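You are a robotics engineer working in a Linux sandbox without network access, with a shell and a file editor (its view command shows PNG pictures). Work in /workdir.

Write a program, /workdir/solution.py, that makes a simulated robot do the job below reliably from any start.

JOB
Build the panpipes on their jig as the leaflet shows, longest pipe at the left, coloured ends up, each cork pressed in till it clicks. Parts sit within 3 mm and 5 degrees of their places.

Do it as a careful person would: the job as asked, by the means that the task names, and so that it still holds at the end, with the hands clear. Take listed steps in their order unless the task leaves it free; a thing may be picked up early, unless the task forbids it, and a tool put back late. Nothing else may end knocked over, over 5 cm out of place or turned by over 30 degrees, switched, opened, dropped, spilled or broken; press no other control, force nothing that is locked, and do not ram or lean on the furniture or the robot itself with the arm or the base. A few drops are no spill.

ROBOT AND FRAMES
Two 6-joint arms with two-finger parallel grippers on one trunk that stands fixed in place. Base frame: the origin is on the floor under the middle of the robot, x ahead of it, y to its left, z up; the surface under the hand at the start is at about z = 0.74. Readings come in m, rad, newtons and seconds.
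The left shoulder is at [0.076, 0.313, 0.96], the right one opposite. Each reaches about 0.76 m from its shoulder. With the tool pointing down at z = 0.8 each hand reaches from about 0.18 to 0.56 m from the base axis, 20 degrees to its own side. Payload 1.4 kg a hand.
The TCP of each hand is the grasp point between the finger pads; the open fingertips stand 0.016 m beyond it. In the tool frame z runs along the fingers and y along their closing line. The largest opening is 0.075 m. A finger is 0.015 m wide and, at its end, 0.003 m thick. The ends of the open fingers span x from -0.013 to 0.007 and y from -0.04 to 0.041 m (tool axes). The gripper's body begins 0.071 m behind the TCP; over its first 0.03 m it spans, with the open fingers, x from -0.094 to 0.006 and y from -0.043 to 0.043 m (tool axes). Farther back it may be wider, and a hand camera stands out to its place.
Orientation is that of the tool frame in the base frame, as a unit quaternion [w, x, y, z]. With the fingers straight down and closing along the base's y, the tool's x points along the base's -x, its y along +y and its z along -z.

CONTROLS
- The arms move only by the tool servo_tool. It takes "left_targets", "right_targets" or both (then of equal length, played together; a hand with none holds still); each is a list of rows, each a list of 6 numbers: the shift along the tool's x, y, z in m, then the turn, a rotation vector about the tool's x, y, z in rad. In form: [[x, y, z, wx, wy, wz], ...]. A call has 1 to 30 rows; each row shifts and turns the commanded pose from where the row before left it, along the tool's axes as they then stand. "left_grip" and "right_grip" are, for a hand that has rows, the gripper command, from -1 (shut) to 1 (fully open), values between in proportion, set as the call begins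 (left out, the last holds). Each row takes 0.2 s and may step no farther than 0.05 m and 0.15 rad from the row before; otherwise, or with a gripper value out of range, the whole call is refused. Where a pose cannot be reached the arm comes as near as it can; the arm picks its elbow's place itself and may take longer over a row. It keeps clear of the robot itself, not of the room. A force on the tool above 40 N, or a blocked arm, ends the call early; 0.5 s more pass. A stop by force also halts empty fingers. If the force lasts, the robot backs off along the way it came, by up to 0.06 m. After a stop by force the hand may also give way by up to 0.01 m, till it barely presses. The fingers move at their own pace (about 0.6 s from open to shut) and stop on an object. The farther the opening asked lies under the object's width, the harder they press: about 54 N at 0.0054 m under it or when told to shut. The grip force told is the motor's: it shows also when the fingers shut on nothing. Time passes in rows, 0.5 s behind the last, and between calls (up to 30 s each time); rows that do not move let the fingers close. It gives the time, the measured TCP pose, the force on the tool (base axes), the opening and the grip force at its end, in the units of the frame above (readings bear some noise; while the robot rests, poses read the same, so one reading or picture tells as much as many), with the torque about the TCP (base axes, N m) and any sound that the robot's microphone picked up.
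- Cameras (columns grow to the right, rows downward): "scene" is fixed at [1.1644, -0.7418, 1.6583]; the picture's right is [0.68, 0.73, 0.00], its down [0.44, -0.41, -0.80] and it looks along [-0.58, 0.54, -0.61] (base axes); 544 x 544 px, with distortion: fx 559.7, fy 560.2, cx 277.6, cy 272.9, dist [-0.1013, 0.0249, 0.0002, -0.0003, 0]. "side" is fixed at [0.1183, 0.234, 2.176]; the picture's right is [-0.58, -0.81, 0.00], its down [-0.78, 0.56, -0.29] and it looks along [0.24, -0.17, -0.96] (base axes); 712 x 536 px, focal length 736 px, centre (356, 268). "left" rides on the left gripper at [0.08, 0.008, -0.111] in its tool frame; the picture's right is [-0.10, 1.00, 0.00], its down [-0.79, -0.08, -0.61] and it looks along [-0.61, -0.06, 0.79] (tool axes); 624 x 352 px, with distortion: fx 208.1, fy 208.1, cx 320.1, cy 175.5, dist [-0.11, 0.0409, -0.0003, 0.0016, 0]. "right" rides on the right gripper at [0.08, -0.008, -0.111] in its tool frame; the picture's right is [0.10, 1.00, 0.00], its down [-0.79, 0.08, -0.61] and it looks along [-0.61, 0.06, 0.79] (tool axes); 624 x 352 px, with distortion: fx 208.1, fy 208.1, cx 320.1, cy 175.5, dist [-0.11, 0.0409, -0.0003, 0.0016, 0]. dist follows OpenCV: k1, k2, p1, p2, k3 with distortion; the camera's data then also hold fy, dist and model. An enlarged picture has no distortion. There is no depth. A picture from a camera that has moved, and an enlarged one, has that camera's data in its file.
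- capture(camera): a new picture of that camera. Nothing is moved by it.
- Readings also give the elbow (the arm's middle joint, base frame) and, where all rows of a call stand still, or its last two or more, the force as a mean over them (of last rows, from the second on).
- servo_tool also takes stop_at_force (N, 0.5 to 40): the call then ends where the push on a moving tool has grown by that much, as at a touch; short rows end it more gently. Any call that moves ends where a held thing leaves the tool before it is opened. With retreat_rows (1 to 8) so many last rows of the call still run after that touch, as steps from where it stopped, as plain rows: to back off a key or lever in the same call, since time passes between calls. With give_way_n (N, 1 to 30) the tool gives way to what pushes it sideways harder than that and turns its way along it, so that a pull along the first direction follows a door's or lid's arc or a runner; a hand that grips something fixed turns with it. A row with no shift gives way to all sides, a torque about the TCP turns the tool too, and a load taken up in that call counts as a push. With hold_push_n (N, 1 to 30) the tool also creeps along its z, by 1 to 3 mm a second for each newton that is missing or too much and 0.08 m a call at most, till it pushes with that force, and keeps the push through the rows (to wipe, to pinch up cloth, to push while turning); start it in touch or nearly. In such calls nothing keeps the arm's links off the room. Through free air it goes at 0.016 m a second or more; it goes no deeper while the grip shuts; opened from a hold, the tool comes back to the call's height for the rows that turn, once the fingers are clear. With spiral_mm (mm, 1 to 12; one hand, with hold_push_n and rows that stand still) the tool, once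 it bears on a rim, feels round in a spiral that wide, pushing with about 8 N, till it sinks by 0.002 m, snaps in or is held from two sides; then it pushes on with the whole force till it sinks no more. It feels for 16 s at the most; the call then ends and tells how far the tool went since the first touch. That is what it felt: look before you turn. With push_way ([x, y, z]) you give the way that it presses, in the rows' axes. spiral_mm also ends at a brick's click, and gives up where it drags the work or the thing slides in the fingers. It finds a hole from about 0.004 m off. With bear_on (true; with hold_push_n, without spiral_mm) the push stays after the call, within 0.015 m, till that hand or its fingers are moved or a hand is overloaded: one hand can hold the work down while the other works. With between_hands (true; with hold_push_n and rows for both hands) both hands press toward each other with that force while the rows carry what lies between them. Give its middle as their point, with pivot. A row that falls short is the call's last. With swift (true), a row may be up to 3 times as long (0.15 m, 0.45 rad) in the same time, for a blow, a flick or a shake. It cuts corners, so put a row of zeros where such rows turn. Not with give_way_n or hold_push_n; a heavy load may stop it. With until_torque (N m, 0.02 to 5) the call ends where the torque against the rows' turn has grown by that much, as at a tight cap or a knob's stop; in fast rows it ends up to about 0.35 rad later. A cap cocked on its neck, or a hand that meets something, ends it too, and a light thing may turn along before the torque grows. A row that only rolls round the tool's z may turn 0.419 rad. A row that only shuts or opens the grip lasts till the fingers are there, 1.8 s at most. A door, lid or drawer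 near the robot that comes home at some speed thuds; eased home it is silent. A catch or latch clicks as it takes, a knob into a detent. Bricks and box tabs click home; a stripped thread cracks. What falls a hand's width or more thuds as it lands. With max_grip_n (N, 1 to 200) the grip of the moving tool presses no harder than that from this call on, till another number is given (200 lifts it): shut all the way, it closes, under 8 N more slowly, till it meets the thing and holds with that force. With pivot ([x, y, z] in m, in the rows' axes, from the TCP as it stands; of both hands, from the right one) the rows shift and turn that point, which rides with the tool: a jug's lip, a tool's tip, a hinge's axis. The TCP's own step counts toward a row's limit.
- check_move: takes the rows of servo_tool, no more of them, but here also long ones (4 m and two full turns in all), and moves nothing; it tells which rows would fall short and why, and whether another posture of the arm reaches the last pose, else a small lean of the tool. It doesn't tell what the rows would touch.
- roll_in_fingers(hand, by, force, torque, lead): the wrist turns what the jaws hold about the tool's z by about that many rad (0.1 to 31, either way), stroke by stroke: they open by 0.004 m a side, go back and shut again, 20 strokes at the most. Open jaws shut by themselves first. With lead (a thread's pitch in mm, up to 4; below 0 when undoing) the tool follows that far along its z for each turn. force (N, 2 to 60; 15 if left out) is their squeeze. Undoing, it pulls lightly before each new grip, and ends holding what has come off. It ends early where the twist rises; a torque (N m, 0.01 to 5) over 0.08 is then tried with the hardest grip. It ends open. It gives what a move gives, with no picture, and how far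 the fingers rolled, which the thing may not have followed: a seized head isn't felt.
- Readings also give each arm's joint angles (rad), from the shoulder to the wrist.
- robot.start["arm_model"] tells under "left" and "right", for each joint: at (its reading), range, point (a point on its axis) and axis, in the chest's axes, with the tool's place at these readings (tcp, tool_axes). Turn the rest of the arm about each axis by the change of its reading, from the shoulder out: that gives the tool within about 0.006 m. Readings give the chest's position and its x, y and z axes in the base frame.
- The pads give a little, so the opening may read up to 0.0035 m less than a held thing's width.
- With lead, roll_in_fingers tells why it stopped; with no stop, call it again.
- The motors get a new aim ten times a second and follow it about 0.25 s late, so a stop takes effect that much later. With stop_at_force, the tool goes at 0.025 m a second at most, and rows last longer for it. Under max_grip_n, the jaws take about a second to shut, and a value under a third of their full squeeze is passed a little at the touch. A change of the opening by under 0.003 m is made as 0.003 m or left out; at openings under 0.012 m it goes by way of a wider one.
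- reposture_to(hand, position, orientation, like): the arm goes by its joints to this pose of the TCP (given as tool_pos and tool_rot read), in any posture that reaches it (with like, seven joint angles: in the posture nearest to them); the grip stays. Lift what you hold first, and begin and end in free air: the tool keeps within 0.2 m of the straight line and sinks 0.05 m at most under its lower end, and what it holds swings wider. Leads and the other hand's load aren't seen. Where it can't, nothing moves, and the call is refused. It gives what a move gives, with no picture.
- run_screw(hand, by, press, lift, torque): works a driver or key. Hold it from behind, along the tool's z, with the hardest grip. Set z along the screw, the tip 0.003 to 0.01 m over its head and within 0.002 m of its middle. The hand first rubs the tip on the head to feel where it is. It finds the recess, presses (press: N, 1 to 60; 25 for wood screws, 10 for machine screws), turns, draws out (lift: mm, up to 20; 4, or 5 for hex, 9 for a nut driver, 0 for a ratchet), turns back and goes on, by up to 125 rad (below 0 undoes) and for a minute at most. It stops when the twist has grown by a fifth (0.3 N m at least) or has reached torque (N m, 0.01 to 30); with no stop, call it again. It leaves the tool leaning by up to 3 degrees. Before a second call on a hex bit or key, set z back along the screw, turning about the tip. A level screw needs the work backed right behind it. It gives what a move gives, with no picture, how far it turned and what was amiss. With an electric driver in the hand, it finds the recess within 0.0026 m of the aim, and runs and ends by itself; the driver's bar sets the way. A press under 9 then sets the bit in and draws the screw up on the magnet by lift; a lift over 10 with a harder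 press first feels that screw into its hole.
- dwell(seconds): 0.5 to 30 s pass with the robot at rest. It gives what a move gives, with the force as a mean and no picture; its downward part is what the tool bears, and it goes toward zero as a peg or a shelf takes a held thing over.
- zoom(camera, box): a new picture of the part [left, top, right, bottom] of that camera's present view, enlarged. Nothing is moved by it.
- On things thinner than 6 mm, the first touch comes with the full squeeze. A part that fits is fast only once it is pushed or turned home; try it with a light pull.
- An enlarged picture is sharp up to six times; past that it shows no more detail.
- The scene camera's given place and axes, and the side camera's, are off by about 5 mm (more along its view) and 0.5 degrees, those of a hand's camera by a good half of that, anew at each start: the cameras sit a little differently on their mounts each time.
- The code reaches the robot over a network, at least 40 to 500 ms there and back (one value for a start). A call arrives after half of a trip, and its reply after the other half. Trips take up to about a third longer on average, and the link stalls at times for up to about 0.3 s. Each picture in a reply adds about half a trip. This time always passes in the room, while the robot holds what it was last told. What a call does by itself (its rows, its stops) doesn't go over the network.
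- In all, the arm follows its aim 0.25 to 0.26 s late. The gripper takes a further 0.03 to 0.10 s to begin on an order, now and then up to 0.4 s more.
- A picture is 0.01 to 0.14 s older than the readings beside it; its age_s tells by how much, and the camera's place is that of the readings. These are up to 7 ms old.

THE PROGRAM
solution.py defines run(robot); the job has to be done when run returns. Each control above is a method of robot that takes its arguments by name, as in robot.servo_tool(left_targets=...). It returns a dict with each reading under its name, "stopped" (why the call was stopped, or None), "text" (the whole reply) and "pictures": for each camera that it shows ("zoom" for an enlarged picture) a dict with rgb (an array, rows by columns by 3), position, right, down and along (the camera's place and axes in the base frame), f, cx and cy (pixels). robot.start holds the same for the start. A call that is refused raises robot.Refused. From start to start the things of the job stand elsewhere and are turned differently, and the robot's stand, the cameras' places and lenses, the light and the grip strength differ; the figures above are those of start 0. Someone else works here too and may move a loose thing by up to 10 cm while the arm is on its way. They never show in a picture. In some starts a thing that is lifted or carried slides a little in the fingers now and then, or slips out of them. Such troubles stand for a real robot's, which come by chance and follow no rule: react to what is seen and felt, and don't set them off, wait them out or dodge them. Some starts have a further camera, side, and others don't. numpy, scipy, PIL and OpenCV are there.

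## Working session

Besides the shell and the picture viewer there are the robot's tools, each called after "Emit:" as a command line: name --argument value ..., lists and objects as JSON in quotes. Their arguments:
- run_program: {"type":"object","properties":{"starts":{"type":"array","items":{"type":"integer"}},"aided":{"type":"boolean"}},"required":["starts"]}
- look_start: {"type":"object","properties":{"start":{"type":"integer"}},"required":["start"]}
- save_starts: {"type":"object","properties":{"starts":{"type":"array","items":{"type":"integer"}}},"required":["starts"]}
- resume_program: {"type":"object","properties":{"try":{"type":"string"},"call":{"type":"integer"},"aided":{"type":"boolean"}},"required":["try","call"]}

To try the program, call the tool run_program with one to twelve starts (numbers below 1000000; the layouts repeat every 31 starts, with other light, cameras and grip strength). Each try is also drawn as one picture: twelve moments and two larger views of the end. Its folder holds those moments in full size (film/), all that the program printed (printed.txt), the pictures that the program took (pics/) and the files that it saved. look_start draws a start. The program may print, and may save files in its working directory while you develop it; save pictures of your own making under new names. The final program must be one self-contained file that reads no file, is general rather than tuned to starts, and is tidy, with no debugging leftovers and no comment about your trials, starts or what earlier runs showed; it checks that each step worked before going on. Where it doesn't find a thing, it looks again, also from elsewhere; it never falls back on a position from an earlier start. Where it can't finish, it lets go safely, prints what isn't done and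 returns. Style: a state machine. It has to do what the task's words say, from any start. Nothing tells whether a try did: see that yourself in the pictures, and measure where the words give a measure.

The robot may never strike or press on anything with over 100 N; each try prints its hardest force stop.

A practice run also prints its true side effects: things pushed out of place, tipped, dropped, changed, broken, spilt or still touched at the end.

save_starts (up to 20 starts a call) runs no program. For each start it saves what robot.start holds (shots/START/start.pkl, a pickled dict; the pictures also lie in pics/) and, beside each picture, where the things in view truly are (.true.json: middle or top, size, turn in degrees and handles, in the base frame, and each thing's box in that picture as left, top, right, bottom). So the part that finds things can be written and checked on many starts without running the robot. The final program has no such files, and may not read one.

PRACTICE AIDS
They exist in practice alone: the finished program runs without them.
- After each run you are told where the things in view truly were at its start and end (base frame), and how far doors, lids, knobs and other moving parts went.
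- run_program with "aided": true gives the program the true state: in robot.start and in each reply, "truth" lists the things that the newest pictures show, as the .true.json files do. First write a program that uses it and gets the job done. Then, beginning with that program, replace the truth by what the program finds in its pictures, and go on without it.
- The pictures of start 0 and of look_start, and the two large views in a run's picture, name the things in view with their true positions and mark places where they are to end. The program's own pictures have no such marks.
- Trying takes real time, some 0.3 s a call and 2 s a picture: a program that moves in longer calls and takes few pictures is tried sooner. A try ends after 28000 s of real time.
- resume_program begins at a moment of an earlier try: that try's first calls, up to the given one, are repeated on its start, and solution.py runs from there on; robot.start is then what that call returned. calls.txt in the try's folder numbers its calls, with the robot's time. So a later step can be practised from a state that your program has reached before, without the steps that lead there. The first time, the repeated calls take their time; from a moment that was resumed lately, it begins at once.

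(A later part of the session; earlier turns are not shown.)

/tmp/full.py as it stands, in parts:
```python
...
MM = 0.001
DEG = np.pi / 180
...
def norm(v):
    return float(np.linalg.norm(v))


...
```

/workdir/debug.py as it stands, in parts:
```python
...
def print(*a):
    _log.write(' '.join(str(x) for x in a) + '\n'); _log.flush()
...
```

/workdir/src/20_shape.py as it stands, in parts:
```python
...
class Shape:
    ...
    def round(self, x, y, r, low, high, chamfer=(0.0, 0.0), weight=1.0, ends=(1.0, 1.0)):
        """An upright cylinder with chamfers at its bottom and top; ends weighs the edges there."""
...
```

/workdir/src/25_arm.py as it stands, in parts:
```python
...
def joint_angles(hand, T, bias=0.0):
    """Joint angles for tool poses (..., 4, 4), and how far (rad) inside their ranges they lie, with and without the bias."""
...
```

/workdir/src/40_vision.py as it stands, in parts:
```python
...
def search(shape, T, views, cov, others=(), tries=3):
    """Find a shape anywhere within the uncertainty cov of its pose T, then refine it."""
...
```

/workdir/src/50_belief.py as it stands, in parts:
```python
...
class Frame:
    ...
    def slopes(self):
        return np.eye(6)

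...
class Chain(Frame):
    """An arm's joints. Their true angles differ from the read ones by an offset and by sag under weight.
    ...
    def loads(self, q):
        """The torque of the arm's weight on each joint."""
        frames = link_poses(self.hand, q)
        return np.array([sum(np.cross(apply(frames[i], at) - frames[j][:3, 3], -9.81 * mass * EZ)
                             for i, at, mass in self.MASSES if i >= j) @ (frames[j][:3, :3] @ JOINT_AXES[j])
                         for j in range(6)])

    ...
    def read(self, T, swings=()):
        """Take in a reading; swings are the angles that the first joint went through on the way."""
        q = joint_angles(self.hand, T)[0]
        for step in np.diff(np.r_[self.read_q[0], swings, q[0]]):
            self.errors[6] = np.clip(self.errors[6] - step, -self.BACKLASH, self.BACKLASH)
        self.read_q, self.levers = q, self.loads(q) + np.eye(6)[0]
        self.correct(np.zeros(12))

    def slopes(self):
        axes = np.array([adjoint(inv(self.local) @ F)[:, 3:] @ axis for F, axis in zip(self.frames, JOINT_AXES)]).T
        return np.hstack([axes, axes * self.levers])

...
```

```bash
cd /workdir && cat t11.py; cat debug.py | head -150; ls runs/042_start138 | grep -v '^o[0-9]' | head -40
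```

```text
import sys,glob,pickle,re
exec(''.join(open(f).read() for f in sorted(glob.glob('src/[0-9]*.py'))))
np.set_printoptions(precision=1,suppress=True,linewidth=200)
L=pickle.load(open('runs/040_start107/log.pkl','rb'))
for e in L:
    if e['hand']=='right' and (334<=e['n']<=341 or 670<=e['n']<=676 or 703<=e['n']<=707 or 601<=e['n']<=603):
        print(e['n'],e['true'][:3,3]*1000,'F',e['force'],'T',e['torque'],'aim',joint_angles('right',e['aim'])[0]/DEG,'read',joint_angles('right',e['read'])[0]/DEG)
# first-watch errors
rows=[]
for f in sorted(glob.glob('runs/03[79]_*/log.txt')+glob.glob('runs/040_*/log.txt')):
    st=''
    for l in open(f):
        if l.startswith('=='): st=l.split(')')[0]
        if l.startswith('##'): name=l[3:].split(' at')[0]
        m=re.match(r'\s+gate (30|9): part vs seat \[(.*?)\]',l)
        if m and 'carry' in st:
            v=[float(x) for x in m[2].split()]; v[2]-=int(m[1])+16; rows.append(v)
            if abs(v[1])>4.5 or v[2]>6: print(f[5:17],st,name,np.array(v))
R=np.array(rows); print(len(R),R.std(0),(np.abs(R[:,1])>3).mean())


# ================= development hooks (not part of the final program)
import time as _time, pickle as _pickle, os as _os, builtins as _b, traceback as _tb
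np.set_printoptions(precision=2, suppress=True, linewidth=200)
DBG = dict(n=0, view=None, items=[], notes=[], calls=0, t0=_time.time(), log=[], events=[])
_log = open('log.txt', 'w')
def print(*a):
    _log.write(' '.join(str(x) for x in a) + '\n'); _log.flush()
def _mem():
    import resource
def mm(v): return np.round(np.asarray(v) * 1000, 1)
def fmt(step): return '[' + ' '.join(f'{v:.1f}' for v in np.r_[step[:3] / MM, step[3:] / DEG]) + ']'
def desc(T): return f"h{yaw_of(np.cross(T[:3,1],EZ))/DEG:.0f}/t{np.arccos(np.clip(-T[2,2],-1,1))/DEG:.0f}"
def _flush():
    view = DBG['view']
    if view is None: return
    im = view.rgb[:, :, ::-1].copy()
    for pixels, good in DBG['items']:
        q = np.round(pixels).astype(int); im[q[:, 1], q[:, 0]] = (0, 255, 0) if good else (0, 0, 255)
    for k, t in enumerate([f"#{view.number}"] + DBG['notes']):
        cv2.putText(im, t, (3, 12 + 12 * k), 0, 0.38, (0, 0, 0), 3); cv2.putText(im, t, (3, 12 + 12 * k), 0, 0.38, (255, 255, 255), 1)
    cv2.imwrite(f"o{view.number:04d}.jpg", im, [1, 85])
_SEEN = {}
def _note(view, name, shape, fit, good, others, before=None):
    items, notes = _SEEN.setdefault(view.number, ([], []))
    for old in [n for n in _SEEN if n < view.number - 6]: del _SEEN[old]
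    DBG.update(view=view, items=items, notes=notes)
    if fit is None or fit.seen == 0: return
    DBG['items'].append((Outline(view, shape, fit.pose, others, limit=3000).pixels, good))
    step = fmt(to_step(inv(before) @ fit.pose)) if before is not None else ''
    step += ' sd' + fmt(np.sqrt(np.diag(fit.cov)))
    DBG['notes'].append(f"{name} {fit.share:.2f}/{fit.seen:.0f}")
    if (name != 'fingers' or not good) and not (name == 'cork' and fit.share < 0.3 and DBG['job'].state in ('count_corks', 'search')): print(f"   #{view.number} {name} {fit.share:.2f}/{fit.seen:.0f} {'' if good else 'BAD '}{step}")
    _flush()
def _hook():
    picture, fit_frame, find, servo, follow, advance, line, watch = Arm.picture, World.fit_frame, World.find, Arm.servo, World.follow, Job.advance, Arm.line, Job.watch
    def picture2(self, *a, **k):
        view = picture(self, *a, **k); DBG['calls'] += 1; view.number = DBG['calls']; return view
    def fit_frame2(self, view, frame, shape, others, *a, **k):
        frozen = copy.copy(view.update()); before = frame.pose
        fit = fit_frame(self, view, frame, shape, others, *a, **k)
        _note(frozen, getattr(frame, 'name', 'fingers'), shape, fit, bool(fit), others, before); return fit
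    def follow2(self, views, thing, *a, **k):
        before = thing.local; good = follow(self, views, thing, *a, **k); step = to_step(inv(before) @ thing.local)
        if not good or norm(step[:3]) > 0.001 or norm(step[3:]) > 1.5 * DEG: print('   follow', thing.name, good, fmt(step))
        return good
    catch_up = World.catch_up
    def catch_up2(self, views, thing, mover, trials):
        before = mover.pose; moved = catch_up(self, views, thing, mover, trials)
        if moved and mover is not thing: print('   ARM JUMP', fmt(to_step(inv(before) @ mover.pose)))
        return moved
    World.catch_up = catch_up2
    def find2(self, view, thing, *a, **k):
        frozen = copy.copy(view.update()); shape, others = self.looks_of(thing); t = _time.time()
        good = find(self, view, thing, *a, **k)
        fit = refine(shape, thing.pose, [view.update()], spread(0.1, 0.1), others, widths=(0.9,)) if good else None
        _note(copy.copy(view), 'find ' + thing.name, shape, fit, good, others)
        if good: print('      at', mm(thing.middle), f'yaw {yaw_of(thing.pose[:3, 2 if thing in self.corks + self.pipes else 0]) / DEG:.0f} {_time.time() - t:.1f}s')
        return good
    def servo2(self, aims, *a, **k):
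        before = self.reply
        try: servo(self, aims, *a, **k)
        finally:
            if self.reply is not before:
                DBG['calls'] += 1
                DBG['log'].append(dict(n=DBG['calls'], hand=self.hand, aim=self.aim, read=self.read, rows=len(aims), how=k, force=self.force, torque=np.array(self.reply[self.hand + '_ft_torque']), joints=self.reply[self.hand + '_joint angles'], gap=self.gap, clock=self.reply['clock'], true=self.pose, stopped=self.reply['stopped'], lead=self.lead.copy(), state=DBG['job'].state))
                odd = [l for l in self.reply['text'].splitlines() if not l.startswith(('clock', 'left_', 'right_', 'chest', 'stops so far', 'left joints allow', 'right joints allow'))]
                if odd: print('   call', DBG['calls'], 'TEXT', odd)
                job = DBG['job']
                if job.state == 'press' and self.force[2] > 2: print('     press', DBG['calls'], 'at', mm(self.pose[:3, 3]), 'force', self.force, 'lag', (joint_angles(self.hand, self.aim)[0] - self.chain.read_q) / DEG)
    def line2(self, T, stride=0.008, point=(0, 0, 0), **k):
        line(self, T, stride, point, **k); job = DBG['job']
        if job.state in ('insert', 'grasp', 'approach', 'press'):
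            h = f"h={(T @ job.move.part.local)[2, 3] / MM - job.seat_pose()[2, 3] / MM:.1f}" if job.state == 'insert' else ''
            print('    ', DBG['calls'], 'line', h, 'err', mm(apply(self.pose, point) - apply(T, point)), 'turn', rot_vector(self.pose[:3, :3] @ T[:3, :3].T) / DEG, 'F', self.force, 'gap', self.gap)
    def watch2(self, passage, **k):
        watch(self, passage, **k); m = self.marks(passage)
        print(f'  gate {passage.height / MM:.0f}: part vs seat', mm(apply(self.move.part.pose, m) - apply(self.seat_pose(), m)).ravel(), 'turn', rot_vector(self.move.part.pose[:3, :3] @ self.seat_pose()[:3, :3].T) / DEG)
    def advance2(self):
        DBG['job'] = self; state, trouble = self.state, self.trouble; self.trouble = None
        if state in ('choose', 'carry', 'insert', 'press', 'recover'): checkpoint(self)
        print(f"== {state} (call {DBG['calls']}, {_time.time() - DBG['t0']:.0f}s) mem {_mem()}")
        advance(self)
        mishap = self.trouble; self.trouble = mishap or trouble
        if mishap: print('!! MISHAP', self.trouble); DBG['events'].append(f"{DBG['calls']} {state}: {self.trouble[:90]}")
        if self.state == 'search': DBG['events'].append(f"{DBG['calls']} search {self.sought.name}")
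        if self.state == 'approach':
            m = self.move; print(f"## {m.part.name} at {mm(m.part.middle)} cost {m.cost:.1f} {m.arm.hand} w{m.grips.width:.0f} {desc(m.part.pose @ m.hold)} -> {m.berth.base.name if m.berth.base else 'table'} {mm(m.berth.pose[:3, 3])} {m.berth.price or ''}{'' if m.berth.final else 'DETOUR'}")
        if state == 'carry' and self.state == 'insert': print('   holding', desc(self.move.arm.pose), 'watcher at', mm(self.world.other(self.move.arm).camera.pose[:3, 3]))
        if state == 'release' and self.move.part.berth: print('   sits', mm(misplacement(self.move.part, self.move.part.berth)[0]))
        if globals().get('STOP') and STOP(self): checkpoint(self); self.state = None
    Arm.picture, World.fit_frame, World.find, Arm.servo, World.follow, Job.advance, Arm.line, Job.watch = picture2, fit_frame2, find2, servo2, follow2, advance2, line2, watch2
_hook()
def _named():
    named = {k: v for k, v in globals().items() if isinstance(v, Shape) or isinstance(v, type) and v.__module__ == Shape.__module__ or k in ('Move', 'Gate')}
    named.update({f'pipe{k}': v for k, v in enumerate(PIPES)})
    return named
def checkpoint(job):
    ids = {id(v): k for k, v in _named().items()}; robot = job.world.left.robot
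    class P(_pickle.Pickler):
        def persistent_id(self, o):
            if o is robot: return 'robot'
            if o is job.refused: return 'refused'
            if isinstance(o, View): return 'lens' + ('left' if o is job.world.left.lens else 'right')
            if isinstance(o, dict) and 'pictures' in o and o['pictures']: return ('reply', {k: v for k, v in o.items() if k != 'pictures'})
            if isinstance(o, Grips): return ('grips', o.width, len(o.prices))
            return ids.get(id(o))
    with open(f"ck{DBG['calls']:04d}.pkl", 'wb') as f: P(f).dump((job, DBG['calls']))
    if not _os.path.exists('lens.pkl'): _pickle.dump({'lens' + a.hand: {k: v for k, v in vars(a.lens).items() if k != 'rgb'} for a in job.world.arms}, open('lens.pkl', 'wb'))
RESTORE
_run = run
def run(robot):
    try:
        if globals().get('RESUME'):
            job = restore(RESUME, robot)
            while job.state: job.advance()
            print(job.trouble, job.undone())
        else: _run(robot)
    except Exception: print(_tb.format_exc()); _b.print(_tb.format_exc()[-600:])
    finally:
        _pickle.dump(DBG['log'], open('log.pkl', 'wb'))
        _b.print(f"calls {DBG['calls']} real {_time.time() - DBG['t0']:.0f}s cpu {_time.process_time():.0f}s mem {_mem()} open {len(DBG['job'].open_steps())} clicked {sum(c.clicked for c in DBG['job'].world.corks)} unseen {[p.name for p in DBG['job'].unseen]}", *DBG['events'][:14], sep='\n')
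calls.txt
ck0010.pkl
ck0014.pkl
ck0028.pkl
ck0032.pkl
ck0056.pkl
ck0068.pkl
ck0072.pkl
ck0088.pkl
ck0100.pkl
ck0104.pkl
ck0123.pkl
ck0136.pkl
ck0141.pkl
ck0159.pkl
ck0172.pkl
ck0176.pkl
ck0193.pkl
ck0206.pkl
ck0210.pkl
ck0226.pkl
ck0240.pkl
ck0244.pkl
ck0261.pkl
ck0274.pkl
ck0278.pkl
ck0296.pkl
ck0310.pkl
ck0314.pkl
ck0332.pkl
ck0344.pkl
ck0345.pkl
ck0351.pkl
ck0363.pkl
ck0367.pkl
ck0447.pkl
ck0460.pkl
ck0464.pkl
ck0478.pkl
ck0490.pkl
```

```bash
cd /workdir && cat src/70_control.py src/78_moves.py
```

```text
# ---------------------------------------------------------------- moving an arm

class Mishap(Exception):
    """A step did not go as planned."""


def read_pose(reply, hand):
    w, x, y, z = reply[f"{hand}_tool_rot"]
    return pose(Rotation.from_quat([x, y, z, w]).as_matrix(), reply[f"{hand}_tool_pos"])


class Arm:
    """One arm. Poses given to it are true ones: it allows for its joints' errors and for their lag.

    Its frames: the chain of joints, their play, the tool (with the noise of one reading) and the camera.
    aim is the commanded pose, and lead tells for each joint how far the command has to be ahead of it.
    goal is where it last set out for; shunned are the goals at which things have gone wrong.
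    """

    PLAY, CREEP, NOISE, MOUNT = spread(0.7, 0.25), spread(0.08, 0.03), spread(0.17, 0.05), spread(3.0, 0.35)
    STIFFNESS = np.array([250.0, 300.0, 300.0, 20.0, 13.0, 13.0])
    STICTION = np.array([0, 0, 0, 0, 0.35, 0.35]) * DEG
    WIDEST, ROW_LIMITS, MOST_MISS, FREE_FORCE = 75, (0.048, 0.145), 0.004, 15.0
    SOUNDS = {"snap": "click", "click": "click", "thud": "thud"}

    def __init__(self, robot, hand, belief, heard):
        self.robot, self.hand, self.belief, self.heard = robot, hand, belief, heard
        self.reply = robot.start
        self.read = self.aim = read_pose(robot.start, hand)
        self.lead = np.zeros(6)
        self.lens = View(robot.start["pictures"][hand])
        self.chain = Chain(hand, self.read)
        self.play = Frame(self.chain, np.eye(4))
        self.tool = Frame(self.play, np.eye(4))
        self.camera = Frame(self.tool, inv(self.read) @ self.lens.pose)
        for frame, cov in ((self.chain, Chain.DOUBT), (self.play, self.PLAY), (self.tool, self.NOISE), (self.camera, self.MOUNT)):
            belief.restart(frame, cov)
        self.load, self.goal, self.shunned = None, self.read, []

    @property
    def pose(self):
        return self.tool.pose

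    @property
    def bias(self):
        return self.chain.q - self.chain.read_q

    @property
    def gap(self):
        return int(round(self.reply[f"{self.hand}_finger_gap"] / MM))

    @property
    def force(self):
        return np.array(self.reply[f"{self.hand}_ft_force"], float)

    def bodies(self, fine=False, T=None):
        """The arm's bodies as they look, or with room round them; with the tool where it is, or at the pose T."""
        frames = self.chain.frames[:6] + [self.pose] if T is None else link_poses(self.hand, self.angles_for(T))
        links, hand = (LINKS, hand_shape(self.gap)) if fine else (LINK_BULKS, HAND_BULK)
        return [(shape, frames[j]) for j, shape in links.items()] + [(hand, frames[6]), (CAMERA_STALK, frames[6])]

    def take_reading(self, reply, swings=()):
        self.reply, read, before = reply, read_pose(reply, self.hand), self.chain.read_q
        if np.array_equal(read, self.read):
            return
        self.read = read
        self.chain.read(read, swings)
        moved = np.abs(self.chain.read_q - before)
        keep, keep_backlash = np.exp(-norm(moved) / 0.6), 0.85 * np.exp(-moved[0] / (4 * Chain.BACKLASH))
        self.belief.loosen(self.chain, (1 - keep_backlash ** 2) * Chain.BACKLASH_DOUBT, 1 - (1 - keep_backlash) * np.eye(12)[6])
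        self.play.local, self.tool.local = to_pose(keep * to_step(self.play.local)), np.eye(4)
        self.belief.loosen(self.play, (1 - keep ** 2) * self.PLAY + self.CREEP, keep)
        self.belief.restart(self.tool, self.NOISE)

    def listen(self, reply):
        self.heard.update({kind for word, kind in self.SOUNDS.items() if word in str(reply.get("heard"))})

    def angles_for(self, T):
        return joint_angles(self.hand, T @ inv(self.play.local))[0]

    def servo(self, aims, opening=None, **how):
        """Command a series of poses in one call; the opening is in mm."""
        if opening is not None:
            how[f"{self.hand}_grip"] = float(np.clip(2 * opening / self.WIDEST - 1, -1, 1))
        rows = [to_step(inv(a) @ b).tolist() for a, b in zip([self.aim] + aims, aims)]
        reply = self.robot.servo_tool(**{f"{self.hand}_targets": rows}, **how)
        swings = joint_angles(self.hand, np.array(aims))[0][:, 0] - self.lead[0]
        self.take_reading(reply, swings[np.abs(swings - swings[-1]) > 3 * Chain.BACKLASH])
        self.aim = aims[-1]
        self.listen(reply)
        if reply["stopped"] or "out of reach" in reply["text"]:
            self.aim, self.lead = self.read, np.zeros(6)
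            raise Mishap(f"the {self.hand} arm was stopped: {reply['stopped'] or 'it could go no farther'}")

    def follow(self, qs, **how):
        """Go through rows of true joint angles, and come to rest."""
        motors = qs - np.array([self.chain.bias(q - self.chain.errors[:6]) for q in qs])
        swings = np.r_[[self.chain.q[0]] * 3, qs[:, 0]]
        motors[:, 0] += Chain.BACKLASH * np.clip((swings[3:] - swings[:-3]) / (0.1 * DEG), -1, 1)
        aims = [self.aim]
        for aim in link_poses(self.hand, np.clip(motors + self.lead, JOINT_LOW, JOINT_HIGH))[6]:
            last, step = aims[-1], to_step(inv(aims[-1]) @ aim)
            count = int(max(norm(step[:3]) / self.ROW_LIMITS[0], norm(step[3:]) / self.ROW_LIMITS[1])) + 1
            aims += [blend(last, aim, (k + 1) / count) for k in range(count)]
        aims = aims[1:] + aims[-1:] * 2
        for chunk in np.array_split(np.array(aims), (len(aims) + 29) // 30):
            self.servo(list(chunk), **how)

    def trim(self, gain):
        """In free air: note how far the joints stay behind their aim."""
        change = joint_angles(self.hand, self.aim)[0] - self.chain.read_q - self.lead
        self.lead = self.lead + gain * np.where(self.STICTION > 0, 0.6, 1) * change

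    def line(self, T, stride=0.008, point=(0, 0, 0), **how):
        """Go straight to a pose, or as far toward it as the joints reach, by at most stride in each row.

        A wrist joint that is nearly right would only stick and then jump: it stays, and the others bring the point home.
        """
        step = to_step(inv(self.pose) @ T)
        count = int(max(norm(step[:3]), 0.15 * norm(step[3:])) / stride) + 1
        poses = np.array([blend(self.pose, T, (k + 1) / count) for k in range(count)])
        room = joint_angles(self.hand, poses, self.bias)[1]
        count = np.cumprod(room >= min(room[0], -0.5 * DEG)).sum()
        qs = self.angles_for(poses[:count])
        change = np.where(np.abs(self.chain.q - qs[-1]) < self.STICTION, self.chain.q - qs[-1], 0)
        slopes = point_slopes(link_poses(self.hand, qs[-1]), apply(T, point))
        shifts = np.array([[1, 0, 0, 0, 0, 0], [0, 1, 0, -1, 0, 0], [0, 0, 1, -1, 0, 0]])
        change -= np.linalg.lstsq((shifts @ slopes).T, change @ slopes, rcond=0.05)[0] @ shifts
        self.follow(qs + np.outer(np.arange(1, count + 1) / count, change), **how)

    def glide(self, T, within=1.0, stride=0.008, points=((0, 0, 0),), tries=3, **how):
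        """Go straight through free air, and correct till points of the tool are within so many mm of their goals."""
        for _ in range(tries):
            far = norm(T[:3, 3] - self.pose[:3, 3]) > 0.01
            self.line(T, stride, np.mean(points, 0), **how)
            self.trim(0.6 if far else 0.35)
            miss = np.linalg.norm((apply(self.pose, points) - apply(T, points)) * (1, 1, 0.6), axis=1).max()
            if miss < within * MM or miss > self.MOST_MISS and norm(self.force) > self.FREE_FORCE:
                break
        if miss > self.MOST_MISS:
            raise Mishap(f"the {self.hand} arm does not get where it is sent")

    def rise(self, height):
        self.line(raised(self.pose, height), 0.006)
        self.trim(0.6)

    def travel(self, T, space, **how):
        """Go to a pose by a free way, slowly where it is narrow."""
        self.goal, corners = T, space.path(self.chain.q, self.angles_for(T))
        if corners is None:
            raise Mishap(f"the {self.hand} arm finds no free way")
        qs = np.vstack([np.linspace(a, b, int(np.abs(b - a).max() / 0.008) + 2)[:-1] for a, b in zip(corners, corners[1:])]
                       + [corners[-1]])
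        tool = link_poses(self.hand, qs)[6]
        marks = apply(tool, np.array([[0, 0, 0.05], [0, 0, -0.1], [0.08, 0, -0.1], [-0.09, 0, -0.1]]))
        turns = np.linalg.norm(np.diff(tool[:, :3, :3], axis=0), axis=(1, 2)) / np.sqrt(2)
        lengths = np.maximum(np.linalg.norm(np.diff(marks, axis=0), axis=-1).max(1), 0.33 * turns) + 1e-7
        along = np.cumsum(lengths)
        speeds = np.clip(1.3 * space.clearance(qs[1:]), 0.008, 0.036)
        speeds[[0, -1]] = 0.008
        speeds = np.sqrt((speeds ** 2 + 0.016 * np.abs(along[:, None] - along)).min(1))
        times = np.r_[0, np.cumsum(lengths / speeds)]
        ticks = np.linspace(0, times[-1], int(times[-1]) + 2)[1:]
        self.follow(np.array([np.interp(ticks, times, column) for column in qs.T]).T, **how)
        self.trim(0.7)

    def come_near(self, poses, space, **how):
        """Travel to the first of the poses that leaves room for the errors that only the next look will take out."""
        costs = space.cost(np.array(poses), upward(0), wanted=TRAVEL_MARGIN, least=-FAR) + 0.05 * np.arange(len(poses))
        self.travel(poses[costs.argmin()], space, **how)

    def bear_down(self, T, point, forces):
        """Hold a point of the tool over where the pose T has it and press down, harder and harder, till something clicks."""
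        lead, start, wound, clicks = self.lead, self.pose, np.zeros(6), self.heard["click"]
        for force in forces:
            sunk = min(apply(self.pose, point)[2] - apply(T, point)[2], 0)
            qs = self.angles_for(raised(T, sunk))
            slopes = point_slopes(link_poses(self.hand, qs), apply(T, point))
            self.lead = lead + wound - force * slopes[:, 2] / self.STIFFNESS
            self.follow(qs[None])
            if self.heard["click"] > clicks or self.force[2] > forces[-1]:
                break
            wound += 0.6 * (self.angles_for(raised(T, apply(self.pose, point)[2] - apply(T, point)[2])) - self.chain.q)
        self.lead = lead
        self.follow(self.angles_for(T)[None])
        self.line(start)
        return self.heard["click"] > clicks

    def set_fingers(self, opening, **how):
        self.servo([self.aim], opening, **how)
        self.servo([self.aim] * 2)

    def set_down(self):
        """Lower what is held till it touches something, let go of it and draw back."""
        start = self.pose
        with contextlib.suppress(Mishap):
            self.line(raised(start, TABLE + 0.012 - start[2, 3]), 0.004, stop_at_force=8)
        self.set_fingers(min(self.gap + 12, self.WIDEST), max_grip_n=200)
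        self.load = None
        self.line(start)

    def fingertips(self):
        return apply(self.pose, np.array([(x, e * (self.gap / 2 + 3), z) for e in (-1, 1) for x, z in ((6, TIP), (-16, 2))]) * MM)

    def picture(self, points, margin, blinds):
        """A picture of the hand's camera, enlarged on the points."""
        local = apply(inv(self.camera.pose), points)
        pixels, size = self.lens.to_pixels(local), self.lens.size
        pad = margin * self.lens.f / max(np.median(local[:, 2]), 0.05)
        low, high = np.clip(pixels.min(0) - pad, 0, size), np.clip(pixels.max(0) + pad, 0, size)
        half = np.clip(((high - low) / size).max(), 1 / 6, 0.98) * size / 2
        middle = np.clip((low + high) / 2, half, size - half)
        reply = self.robot.zoom(camera=self.hand, box=[int(v) for v in np.r_[middle - half, middle + half]])
        self.listen(reply)
        return View(reply["pictures"]["zoom"], self.camera, blinds).update()


# ---------------------------------------------------------------- choosing moves

Move = collections.namedtuple("Move", "cost arm part hold grips berth")
NO_MOVE = Move(np.inf, *[None] * 5)
PICK_PLAY, RELEASE_PLAY = 9, 6
PICK_WAY = upward(0, 0.02, 0.045)
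EASY, DETOUR_PRICE, MOST_GRIPS = 4.5, 2.0, 80
PUT_DOWN_AREA = (0.27, 0.55, -0.32, 0.36)


def cheapest(moves):
    return min([NO_MOVE] + moves, key=lambda move: move.cost)


def handling(world, arm, part, grips, poses, way, usable=True):
    """For each of the part's poses and each usable grip: the least cost of holding it there, and the hold that has it."""
    holds = grips.holds
    costs = np.full((len(poses),) + holds.shape[:2], np.inf)
    usable = np.broadcast_to(usable, len(holds))
    space = world.space(arm, grips.gaps((PICK_PLAY + RELEASE_PLAY) / 2), [part], alone=True)
    costs[:, usable] = space.cost(np.array(poses)[:, None, None] @ holds[usable], way)
    return costs.min(-1), holds[np.arange(len(holds)), costs.argmin(-1)]


def picks(world, part):
    """For each arm and kind of grip: the costs of taking the part where it is, and the holds."""
    for arm, grips in itertools.product(world.arms, part.grips):
        costs, holds = handling(world, arm, part, grips, [part.pose], part.berth.way if part.berth else PICK_WAY)
        costs = costs[0] + grips.prices
        costs[np.argsort(costs)[MOST_GRIPS:]] = np.inf
        yield arm, grips, costs, holds[0]


def placings(world, part, berth):
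    """For each arm: the costs of putting the part into the berth, by grip."""
    return {arm: handling(world, arm, part, part.grips[0], [berth.pose], berth.way)[0][0] for arm in world.arms}


def spare_berths(world, part, count):
    """Free pegs for a pipe, and places on the table with room round them."""
    berths = [peg for peg in world.stand_pegs + world.jig_pegs if part in world.pipes and world.is_free(peg)]
    places = RANDOM.uniform(PUT_DOWN_AREA[::2] + (-np.pi,), PUT_DOWN_AREA[1::2] + (np.pi,), (40 * count, 3))
    poses = np.array([flat_pose(x, y, TABLE, yaw) @ part.rests[0] for x, y, yaw in places])
    roomy = poses[gaps_to(part.shape, poses, world.bodies(part) + FIXED_BODIES) > 0.022]
    return berths + [Berth(None, T) for T in roomy[:count]]


def detour(world, part, takings, ends):
    """The best first move to a spare berth, from where the part can be put in at the costs ends."""
    best, main = NO_MOVE, part.grips[0]
    takings = [taking for taking in takings if np.isfinite(taking[2]).any()]
    for _ in range(8 if takings else 0):
        berths = spare_berths(world, part, 24)
        poses, way = [berth.pose for berth in berths], max(berths, key=lambda berth: berth.entry).way
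        onward = np.min([(handling(world, arm, part, main, poses, way, np.isfinite(end))[0] + end + main.prices).min(1)
                         for arm, end in ends.items()], 0)
        for arm, grips, costs, holds in takings:
            total = handling(world, arm, part, grips, poses, way, np.isfinite(costs))[0] + costs + np.minimum(onward, 30)[:, None]
            k, j = np.unravel_index(total.argmin(), total.shape)
            best = cheapest([best, Move(total[k, j] + DETOUR_PRICE, arm, part, holds[j], grips, berths[k])])
        if best.cost < EASY + DETOUR_PRICE:
            break
    return best


def plan_move(world, parts, berths):
    """The best move that brings one of these like parts into one of the berths, or on its way there."""
    ends = {berth: placings(world, parts[0], berth) for berth in berths}
    takings = {part: list(picks(world, part)) for part in parts}
    direct = [Move((costs + ends[berth][arm]).min() + berth.price, arm, part, holds[(costs + ends[berth][arm]).argmin()], grips, berth)
              for berth in berths for part in parts for arm, grips, costs, holds in takings[part] if grips is part.grips[0]]
    best = cheapest(direct)
    easiest = {arm: np.min([ends[berth][arm] + berth.price for berth in berths], 0) for arm in world.arms}
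    if best.cost > EASY and np.isfinite(list(easiest.values())).any():
        handiest = min(parts, key=lambda part: min(taking[2].min() for taking in takings[part]))
        best = cheapest([best, detour(world, handiest, takings[handiest], easiest)])
    return best


def plan_press(world, cork):
    """The arm, its pose on the cork and the point of its shut fingertips that press with the least leverage on the wrist."""
    stances = list(itertools.product(range(-180, 180, 10), range(-20, 21, 5), range(-5, 41, 5)))
    poses = np.array([pose(tool_rotation(heading * DEG, tilt * DEG, lean * DEG)) for heading, lean, tilt in stances])
    points = np.array([(np.interp(tilt, (-3, 3), (FINGER_BACK, FINGER_FRONT)), 0, TIP) for _, _, tilt in stances]) * MM
    top = apply(cork.pose, EZ * CORK_HEAD * MM)
    poses[:, :3, 3] = top - apply(poses, points[:, None])[:, 0]
    options = []
    for arm in world.arms:
        levers = point_slopes(link_poses(arm.hand, joint_angles(arm.hand, poses)[0]), top)[:, 3:, 2]
        costs = world.space(arm, [0], [cork], alone=True).cost(poses, upward(0, 0.02)) + np.linalg.norm(levers, axis=1) / 0.02
        options.append((costs.min(), arm, inv(cork.pose) @ poses[costs.argmin()], points[costs.argmin()]))
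    return min(options, key=lambda option: option[0])
```

```bash
cd /workdir && cat > t12.py <<'E'
import sys,glob,pickle,re
exec(''.join(open(f).read() for f in sorted(glob.glob('src/[0-9]*.py'))))
np.set_printoptions(precision=1,suppress=True,linewidth=220)
L=pickle.load(open(f'runs/{sys.argv[1]}/log.pkl','rb'))
a,b=int(sys.argv[3]),int(sys.argv[4])
for e in L:
    if e['hand']==sys.argv[2] and a<=e['n']<=b:
        print(e['n'],e['true'][:3,3]*1000,'F',e['force'],'aim',joint_angles(e['hand'],e['aim'])[0]/DEG,'read',joint_angles(e['hand'],e['read'])[0]/DEG,'J',np.array(e['joints'])/DEG)
E
python3 t12.py 042_start138 right 461 510; grep -n "holding\|^##" runs/042_start138/log.txt | cut -c1-140 | head -30
```

```text
462 [ 418.8   22.8 1001.3] F [-0.4 -0.4  0.4] aim [ 31.3  15.2 101.    5.8  38.2  10.8] read [ 31.3  15.2 101.1   5.8  37.9  10.6] J [ 31.3  15.2   0.  101.1   5.8  52.2  10.6]
480 [ 421.8 -308.2  800.2] F [0.6 0.5 0.9] aim [-10.   21.7 127.5   5.4  36.2 -57.5] read [ -9.9  21.7 127.5   5.4  36.2 -57.4] J [ -9.9  21.7   0.  127.5   5.4  53.8 -57.5]
482 [ 421.4 -305.   779.2] F [ 0.1 -0.8  0.3] aim [ -8.8  24.5 130.1  -0.9  34.8 -55.8] read [ -8.7  24.6 130.   -0.9  34.9 -55.9] J [ -8.6  24.6   0.  130.   -0.8  55.3 -55.8]
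484 [ 421.5 -305.7  766.7] F [ 0.4 -0.6  0. ] aim [ -9.1  26.9 130.6  -3.7  34.9 -56.2] read [ -8.8  27.  130.4  -3.5  34.8 -55.9] J [ -8.8  27.    0.  130.4  -3.6  55.3 -55.9]
485 [ 421.3 -305.6  759.4] F [-0.7  0.7  1.1] aim [ -9.1  28.3 130.7  -5.2  34.8 -56. ] read [ -8.8  28.4 130.6  -5.2  34.8 -55.9] J [ -8.8  28.4   0.  130.7  -5.2  55.3 -55.9]
486 [ 421.2 -305.6  759.1] F [0.4 0.6 0. ] aim [ -9.1  28.3 130.7  -5.2  34.8 -56. ] read [ -8.9  28.5 130.6  -5.2  34.8 -56. ] J [ -8.9  28.4   0.  130.7  -5.2  55.2 -56. ]
487 [ 421.2 -305.6  759.1] F [-0.6 -0.6  0.5] aim [ -9.1  28.3 130.7  -5.2  34.8 -56. ] read [ -8.9  28.5 130.6  -5.2  34.8 -56. ] J [ -8.9  28.4   0.  130.7  -5.2  55.2 -56. ]
488 [ 420.1 -305.3  773.1] F [-0.2  0.5 -1.6] aim [ -9.1  25.3 130.2  -1.6  34.8 -56.1] read [ -8.9  25.7 130.2  -1.8  34.8 -56. ] J [ -8.9  25.7   0.  130.3  -2.   55.2 -55.9]
489 [ 420.2 -305.4  802.7] F [-0.4  0.3 -2.3] aim [ -9.   20.  128.6   5.3  34.8 -56.1] read [ -8.9  20.4 128.5   5.1  34.8 -56. ] J [ -8.9  20.4   0.  128.6   4.9  55.2 -55.9]
491 [465.9 100.2 957.8] F [ 5.4  2.4 -0.3] aim [ 31.2  60.7  37.8  64.7  50.  104.7] read [ 31.2  61.2  37.3  64.9  49.8 104.7] J [ 31.2  61.    0.   37.8  64.4  40.2 104.8]
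495 [465.8 104.3 950.3] F [-4.6 -3.4 -0.2] aim [ 31.7  61.1  39.4  62.5  49.9 105.6] read [ 31.6  61.7  38.3  62.9  50.  105.3] J [ 31.6  61.7   0.   38.2  63.   40.  105.3]
496 [465.  104.4 946.2] F [4.2 2.  0.7] aim [ 31.7  61.1  39.7  62.2  50.  105.4] read [ 31.7  61.5  39.5  62.   50.  105.4] J [ 31.6  61.6   0.   39.4  62.2  40.  105.4]
497 [465.  104.3 946.7] F [ 1.   0.7 -1.6] aim [ 31.6  61.1  39.6  62.3  50.  105.5] read [ 31.6  61.5  39.5  62.1  50.  105.5] J [ 31.6  61.6   0.   39.3  62.3  40.  105.4]
500 [464.2 103.9 989.1] F [-2.6 -2.5 -1. ] aim [ 31.6  65.8  21.2  76.1  50.  105.5] read [ 31.5  66.1  20.5  76.3  49.8 105.1] J [ 31.5  66.    0.   20.9  76.   40.2 105.2]
502 [464.8  97.6 956.8] F [1.8 1.  0.3] aim [ 30.8  60.6  38.9  64.9  51.3 104.9] read [ 30.9  60.8  39.   64.4  51.2 105.1] J [ 30.9  61.2   0.   38.2  65.   38.7 105. ]
506 [465.1  97.5 977.8] F [-4.1 -2.2 -0.8] aim [ 30.7  61.8  32.2  70.5  51.3 105.1] read [ 30.8  61.1  33.8  68.8  51.2 105.5] J [ 30.8  61.1   0.   33.7  68.9  38.8 105.5]
508 [464.8  97.4 957.1] F [ 9.6  4.3 -0.6] aim [ 30.6  61.3  37.5  66.1  51.3 104.5] read [ 30.8  61.6  37.4  65.9  51.1 104.8] J [ 30.8  61.8   0.   36.9  66.2  38.8 104.7]
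43:## plain band at [569.6  88.7 748. ] cost 0.8 left w27 h-91/t43 -> jig [458.4  71.4 778. ] 
68:   holding h-92/t43 watcher at [196.3 -16.9 935.6]
108:## pipe 4 at [356.4 316.5 810.5] cost 0.1 left w18 h24/t12 -> jig [458.4  80.1 760.1] 
128:   holding h-2/t12 watcher at [ 452.5 -157.8  843.9]
154:## pipe 3 at [404.3 335.3 821.1] cost 0.1 left w18 h24/t12 -> jig [459.5  99.3 760.1] 
176:   holding h-61/t11 watcher at [286.4 -43.2 837.4]
211:## pipe 2 at [446.1 239.6 829.1] cost 0.2 left w18 h-117/t15 -> jig [460.3 120.  760.1] 
233:   holding h88/t15 watcher at [276.6  69.1 834.4]
267:## pipe 1 at [425.8 286.9 838.1] cost 0.2 left w18 h23/t21 -> jig [460.7 140.4 760.1] 
289:   holding h-71/t21 watcher at [306.8  -6.4 852.1]
322:## pipe 5 at [398.5 218.4 804.5] cost 0.1 left w18 h23/t12 -> jig [458.2  56.4 760.1] 
344:   holding h-91/t12 watcher at [251.2 -88.7 854.7]
376:## pipe 6 at [329.9 245.4 797.1] cost 0.5 right w18 h43/t45 -> jig [457.5  35.4 760.1] 
400:   holding h58/t45 watcher at [269.  176.9 881.7]
433:## pipe 7 at [350.6 197.8 792.6] cost 0.5 right w18 h23/t45 -> jig [456.8  14.3 760.1] 
455:   holding h68/t44 watcher at [237.  101.  833.9]
489:## pipe 8 at [309.3 293.5 788.7] cost 0.5 right w18 h53/t45 -> jig [456.2  -6.5 760. ] 
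514:   holding h68/t43 watcher at [246.5 128.7 856.2]
548:## strap band at [635.9 133.6 748. ] cost 4.0 left w3 h1/t35 -> table [ 532.5 -124.5  748. ] DETOUR
559:   holding h-5/t35 watcher at [ 145.1 -387.3 1114.9]
567:## strap band at [ 532.7 -124.4  748.1] cost 0.5 right w27 h85/t43 -> jig [458.9  66.4 810. ] 
604:   holding h88/t42 watcher at [ 446.2  298.4 1108.9]
992:## cork at [ 410.4 -130.9  760. ] cost 1.9 left w18 h-91/t30 -> pipe 1 [461.1 140.4 932.5] 
1015:   holding h-22/t29 watcher at [338.5 -87.3 995.5]
1045:## cork at [ 431.6 -295.3  749. ] cost 1.9 right w18 h51/t40 -> pipe 2 [460.6 119.  914.5] 
1076:   holding h-72/t50 watcher at [230.4  87.8 962.9]
1128:   holding h43/t40 watcher at [ 147.4  390.9 1114.3]
1137:## cork at [ 371.4 -184.7  760. ] cost 2.0 right w18 h79/t45 -> pipe 2 [460.6 119.1 914.5] 
1162:   holding h88/t43 watcher at [ 349.5  242.5 1061.7]
1206:## cork at [368.4 142.1 749. ] cost 1.7 right w18 h43/t40 -> pipe 3 [459.2  98.3 898.5] 
```

```bash
cd /workdir && cat t9.py; cat restore.py; ls runs/042_start138/pics | sed -n '1,6p'; ls runs/042_start138/pics | grep -E '^049[0-9]|^49[0-9]'; grep -c "ARM JUMP" runs/04[012]_*/log.txt runs/039_*/log.txt | grep -v ':0'; grep -h "ARM JUMP" runs/04[012]_*/log.txt runs/03[79]_*/log.txt | head -40
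```

```text
import sys,glob
exec(''.join(open(f).read() for f in sorted(glob.glob('src/[0-9]*.py')))); exec(open('restore.py').read())
np.set_printoptions(precision=1,suppress=True,linewidth=200)
job=restore(sys.argv[1],object()); w=job.world; arm=job.move.arm
print('q',arm.chain.q/DEG, 'tcp',arm.pose[:3,3]*1000)
for j,F in enumerate(arm.chain.frames): print(j,F[:3,3]*1000)
sp=w.space(arm,alone=True); fr=link_poses(arm.hand,arm.chain.q)
C=np.vstack([apply(fr[j],p) for j,p in sp.groups]); tag=np.concatenate([[j]*len(p) for j,p in sp.groups])
loc=apply(inv(arm.pose),C)
g=C[:,2]-TABLE-sp.radii; k=g.argmin(); print('table',g[k]*1000,tag[k],loc[k]*1000)
for t in w.things:
    if t.known and t is not arm.load:
        g=t.shape.distance(apply(inv(t.pose),C))-sp.radii; k=g.argmin()
        if g[k]<0.03: print(t.name,t.middle*1000,'gap',round(g[k]*1000,1),'link',tag[k],'ball',loc[k]*1000,'thing in tool',apply(inv(arm.pose),t.middle)*1000)
def restore(path, robot):
    import pickle, os
    named = {k: v for k, v in globals().items() if isinstance(v, (Shape, type))}
    named.update({f'pipe{k}': v for k, v in enumerate(PIPES)}); named.update(robot=robot, refused=getattr(robot, 'Refused', KeyError), grips=None)
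    for k, v in pickle.load(open(os.path.dirname(path) + '/lens.pkl', 'rb')).items(): named[k] = View.__new__(View); vars(named[k]).update(v)
    class U(pickle.Unpickler):
        def persistent_load(self, k): return (k[1] if k[0] == 'reply' else k) if isinstance(k, tuple) else named[k]
    job, calls = U(open(path, 'rb')).load(); w = job.world
    if 'DBG' in globals(): DBG['calls'] = calls
    old = job.move.part.grips if job.move and job.move.part else []
    for part, fresh in zip(w.parts, [new_band('', PLAIN_BAND)] + [new_pipe(k) for k in range(8)] + [new_band('', STRAP_BAND)] + [new_cork()] * 8): part.grips, part.yaws, part.rests = fresh.grips, fresh.yaws, fresh.rests; part.presses = getattr(part, 'presses', 0)
    if not hasattr(job, 'setbacks'): job.setbacks, job.least_left, job.counted, job.move = 0, np.inf, True, NO_MOVE
    if job.move.grips: job.move = job.move._replace(grips=job.move.part.grips[old.index(job.move.grips)])
    if not hasattr(job, 'unseen'):
        job.unseen = []
        for b in w.stand_pegs + w.jig_pegs + w.holes + w.mouths + list(w.homes.values()):
            b.price = 0; b.gates = [gate(g.height / MM, g.marks / MM, g[2][1] / MM) for g in b.gates]
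        w.homes = {p: [b] for p, b in w.homes.items()}; w.homes[w.strap] += [strap_posts(w.jig, (13, 6), 0.6), strap_posts(w.jig, (25, 14, 8), 1.2)]
        job.steps = [(p, w.homes[p[0]] if p[0] in w.homes else [b]) for p, b in job.steps]
        if job.move.berth and job.move.berth.lying: job.move.berth.gates = (NO_GATE,)
    for t, yaws in ((w.jig, range(-24, 25, 4)), (w.stand, range(-88, 89, 4)), (w.block, range(-44, 45, 4))): t.yaws, t.rests = yaws, [np.eye(4)]
    for t in w.things: vars(t).pop('stances', None)
    w.heard = collections.Counter(getattr(w, 'heard', ()))
    for arm in w.arms: arm.heard = w.heard; arm.goal = getattr(arm, 'goal', arm.read); arm.shunned = getattr(arm, 'shunned', []); arm.chain.correct(np.zeros(12))
    return job
000_left.json
000_left.png
000_right.json
000_right.png
000_scene.json
000_scene.png
494_zoom.json
494_zoom.png
495_zoom.json
495_zoom.png
498_zoom.json
498_zoom.png
runs/040_start105/log.txt:1
runs/040_start107/log.txt:1
runs/041_start111/log.txt:1
runs/041_start112/log.txt:4
runs/041_start113/log.txt:5
runs/041_start114/log.txt:3
runs/042_start118/log.txt:1
runs/042_start120/log.txt:1
runs/042_start138/log.txt:2
runs/039_start100/log.txt:2
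runs/039_start93/log.txt:1
runs/039_start94/log.txt:1
runs/039_start97/log.txt:1
runs/039_start98/log.txt:1
   ARM JUMP [1.2 0.8 -3.5 0.3 -0.0 -0.3]
   ARM JUMP [-0.6 1.3 -11.0 0.3 0.4 -0.2]
   ARM JUMP [-2.5 4.6 0.5 -0.3 -0.1 0.4]
   ARM JUMP [15.4 -1.9 -13.4 -0.3 0.2 -0.2]
   ARM JUMP [7.8 12.6 -8.0 -0.5 -0.0 -0.1]
   ARM JUMP [-0.8 -8.3 -0.5 0.5 0.2 -0.0]
   ARM JUMP [0.2 -0.7 -0.4 0.2 0.8 -0.3]
   ARM JUMP [-0.7 9.3 2.6 -0.1 -0.8 -0.6]
   ARM JUMP [-0.6 7.0 4.6 -0.2 0.3 0.6]
   ARM JUMP [-2.9 6.7 1.0 -0.3 -0.1 -0.2]
   ARM JUMP [8.2 1.2 -1.7 -0.5 0.7 0.1]
   ARM JUMP [5.2 5.8 1.4 -0.7 0.9 0.0]
   ARM JUMP [5.9 -17.4 -5.7 0.5 0.1 -0.2]
   ARM JUMP [-3.5 -12.8 0.8 0.1 -0.6 -1.0]
   ARM JUMP [9.1 -9.7 1.8 0.6 0.2 -0.8]
   ARM JUMP [-1.3 0.5 -3.1 0.2 0.2 -0.3]
   ARM JUMP [-1.0 0.5 -4.5 0.2 0.4 -0.6]
   ARM JUMP [-1.0 0.7 -2.7 0.4 0.3 -0.3]
   ARM JUMP [-1.3 12.1 2.4 -0.4 -0.7 0.0]
   ARM JUMP [-1.9 -7.2 -1.1 1.2 0.3 -0.1]
   ARM JUMP [0.2 -0.6 -3.5 0.2 0.1 -0.1]
   ARM JUMP [0.2 6.9 1.0 -0.4 -0.2 -0.5]
   ARM JUMP [0.2 9.8 0.3 -0.2 -0.5 0.2]
   ARM JUMP [2.5 2.6 -3.9 0.7 -0.3 -0.5]
   ARM JUMP [-0.9 1.9 -4.3 0.4 0.3 -0.5]
   ARM JUMP [-0.1 0.7 -2.9 0.3 0.3 -0.2]
   ARM JUMP [-0.9 0.7 -5.4 0.1 0.3 -0.1]
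```

```bash
cd /workdir && cat > t13.py <<'E'
import sys,glob,pickle,re
exec(''.join(open(f).read() for f in sorted(glob.glob('src/[0-9]*.py'))))
np.set_printoptions(precision=0,suppress=True,linewidth=220)
for f in sorted(glob.glob('runs/03[79]_*/log.txt')+glob.glob('runs/04[012]_*/log.txt')):
    lines=open(f).read().splitlines()
    if not any('ARM JUMP' in l for l in lines): continue
    L=pickle.load(open(f[:-3]+'pkl','rb'))
    calls={int(l.split()[0].strip(':.')):l for l in open(f[:-7]+'calls.txt') if l.split() and l.split()[0].strip(':.').isdigit()}
    st=''
    for i,l in enumerate(lines):
        if l.startswith('=='): st=l.split()[1]
        if 'ARM JUMP' in l:
            n=int(re.search(r'#(\d+)',lines[i-1])[1]); v=np.array([float(x) for x in l.split('[')[1].strip(']').split()])
            if norm(v[:3])<5: continue
            hand='left' if 'left' in calls[n] else 'right'
            e=[e for e in L if e['hand']==hand and e['n']<n][-1]
            q=joint_angles(hand,e['read'])[0]; c=Chain(hand,e['read'])
            S=c.slopes()[:3,:6]
            cos=[(v[:3]@S[:,j])/norm(v[:3])/norm(S[:,j]) for j in range(6)]
            amt=[(v[:3]*MM@S[:,j])/norm(S[:,j])**2/DEG for j in range(6)]
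            print(f[5:17],st,n,hand,'q',q/DEG,'load',np.round(c.loads(q)[3:]*100),'jump',v[:3],'|',' '.join(f'j{j+1}:{amt[j]:.1f}' for j in range(6) if abs(cos[j])>0.85), lines[i-1].split('[')[0].strip()[5:], '->', lines[i+1].split('[')[0].strip()[5:])
E
python3 t13.py; sed -n '490,497p' runs/042_start138/calls.txt | cut -c1-120
```

```text
037_start50/ carry 355 right q [ 64.  18. 135. -27. -41. -21.] load [146.  27.  -0.] jump [-2. -7. -1.] | j6:-9.4 jig 0.38/92 BAD -> jig 0.92/142
039_start100 approach 16 right q [-33. -12. 102.  72.   4. -12.] load [73. -5. -0.] jump [0. 7. 1.] | j1:1.6 j5:2.3 j6:9.0 ork block 0.52/158 BAD -> ork block 0.95/117
039_start100 approach 658 right q [  6.  77.  22.  65.  30. -84.] load [ 64. -34.  -0.] jump [ 0. 10.  0.] | j4:2.3 j6:12.8 cork block 0.49/148 BAD -> cork block 0.94/150
039_start93/ insert 402 right q [ 29.  37.  85.  32.  38. -53.] load [ 92. -39.  -0.] jump [ 2.  3. -4.] |  jig 0.70/149 -> jig 0.94/138
039_start98/ insert 425 right q [ 32.  43.  70.  45.  32. -51.] load [ 80. -35.   0.] jump [-1.  1. -5.] |  jig 0.62/100 -> jig 0.74/101
040_start107 insert 481 right q [ 37.  41.  62.  43.  35. -46.] load [113. -33.   0.] jump [ -1.   1. -11.] |  jig 0.67/113 -> jig 0.94/115
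041_start111 carry 561 right q [25. 66. 36. 75. 56. 97.] load [ 25. -59.   0.] jump [-2.  5.  0.] | j6:6.0 cork 0.10/52 BAD -> cork 0.82/45
041_start112 approach 23 right q [-33. -13. 104.  74.   3. -16.] load [63. -4.  0.] jump [ 15.  -2. -13.] |  ig 0.64/219 -> ig 0.94/248
041_start112 carry 41 right q [ 56.  14. 116.  11. -24.  58.] load [126.  22.  -0.] jump [ 8. 13. -8.] | j1:2.0 j5:5.0 ig 0.35/271 BAD -> ig 0.88/235
041_start112 carry 382 right q [  6.  17. 143. -28.  50.  14.] load [131. -36.   0.] jump [-1. -8. -0.] | j5:-2.8 j6:-10.8 jig 0.41/103 BAD -> jig 0.92/145
041_start113 carry 575 right q [ 32.  48.  48.  60.  52. -65.] load [ 78. -52.   0.] jump [-1.  9.  3.] | j4:2.3 j6:12.1 pipe 2 0.28/58 BAD -> pipe 2 0.86/60
041_start113 release 616 right q [ 32.  55.  33.  68.  53. -66.] load [ 79. -52.   0.] jump [-1.  7.  5.] |  pipe 3 0.19/49 BAD -> pipe 3 0.88/48
041_start113 carry 634 right q [ 39.  46.  48.  61.  22. -44.] load [ 91. -24.  -0.] jump [-3.  7.  1.] | j1:0.7 j5:2.3 j6:8.7 pipe 3 0.28/75 BAD -> pipe 3 0.88/83
041_start113 approach 700 right q [11. 61. 52. 47. -6. 23.] load [80.  6. -0.] jump [ 8.  1. -2.] | j4:1.7 cork block 0.31/60 BAD -> cork block 0.98/110
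041_start113 press 991 right q [39. 53. 43. 68. -3. 20.] load [68.  4. -0.] jump [5. 6. 1.] | j1:0.8 j5:2.4 jig 0.42/94 BAD -> jig 0.88/118
041_start114 carry 28 right q [ 55.  19. 120.  -9. -23.  19.] load [149.  18.   0.] jump [  6. -17.  -6.] | j6:-22.7 ig 0.59/470 -> ig 0.93/466
041_start114 carry 104 right q [ 64.  30. 114. -18. -48.  43.] load [140.  32.   0.] jump [ -4. -13.   1.] | j5:-4.0 j6:-16.7 jig 0.41/179 BAD -> jig 0.90/164
041_start114 carry 140 right q [ 68.  40. 102.  -8. -42. -18.] load [132.  33.   0.] jump [  9. -10.   2.] | j1:-1.3 j5:-4.1 jig 0.40/149 BAD -> jig 0.93/145
042_start138 release 550 right q [ 41.  55.  26.  60.  34. -42.] load [121. -31.  -0.] jump [-1. 12.  2.] | j6:15.8 pipe 2 0.16/53 BAD -> pipe 2 0.92/50
490 789.3 s zoom
491 796.0 s servo_tool
492 800.2 s servo_tool
493 800.3 s zoom
494 800.5 s zoom
495 803.0 s servo_tool
496 804.2 s servo_tool
497 805.4 s servo_tool
```

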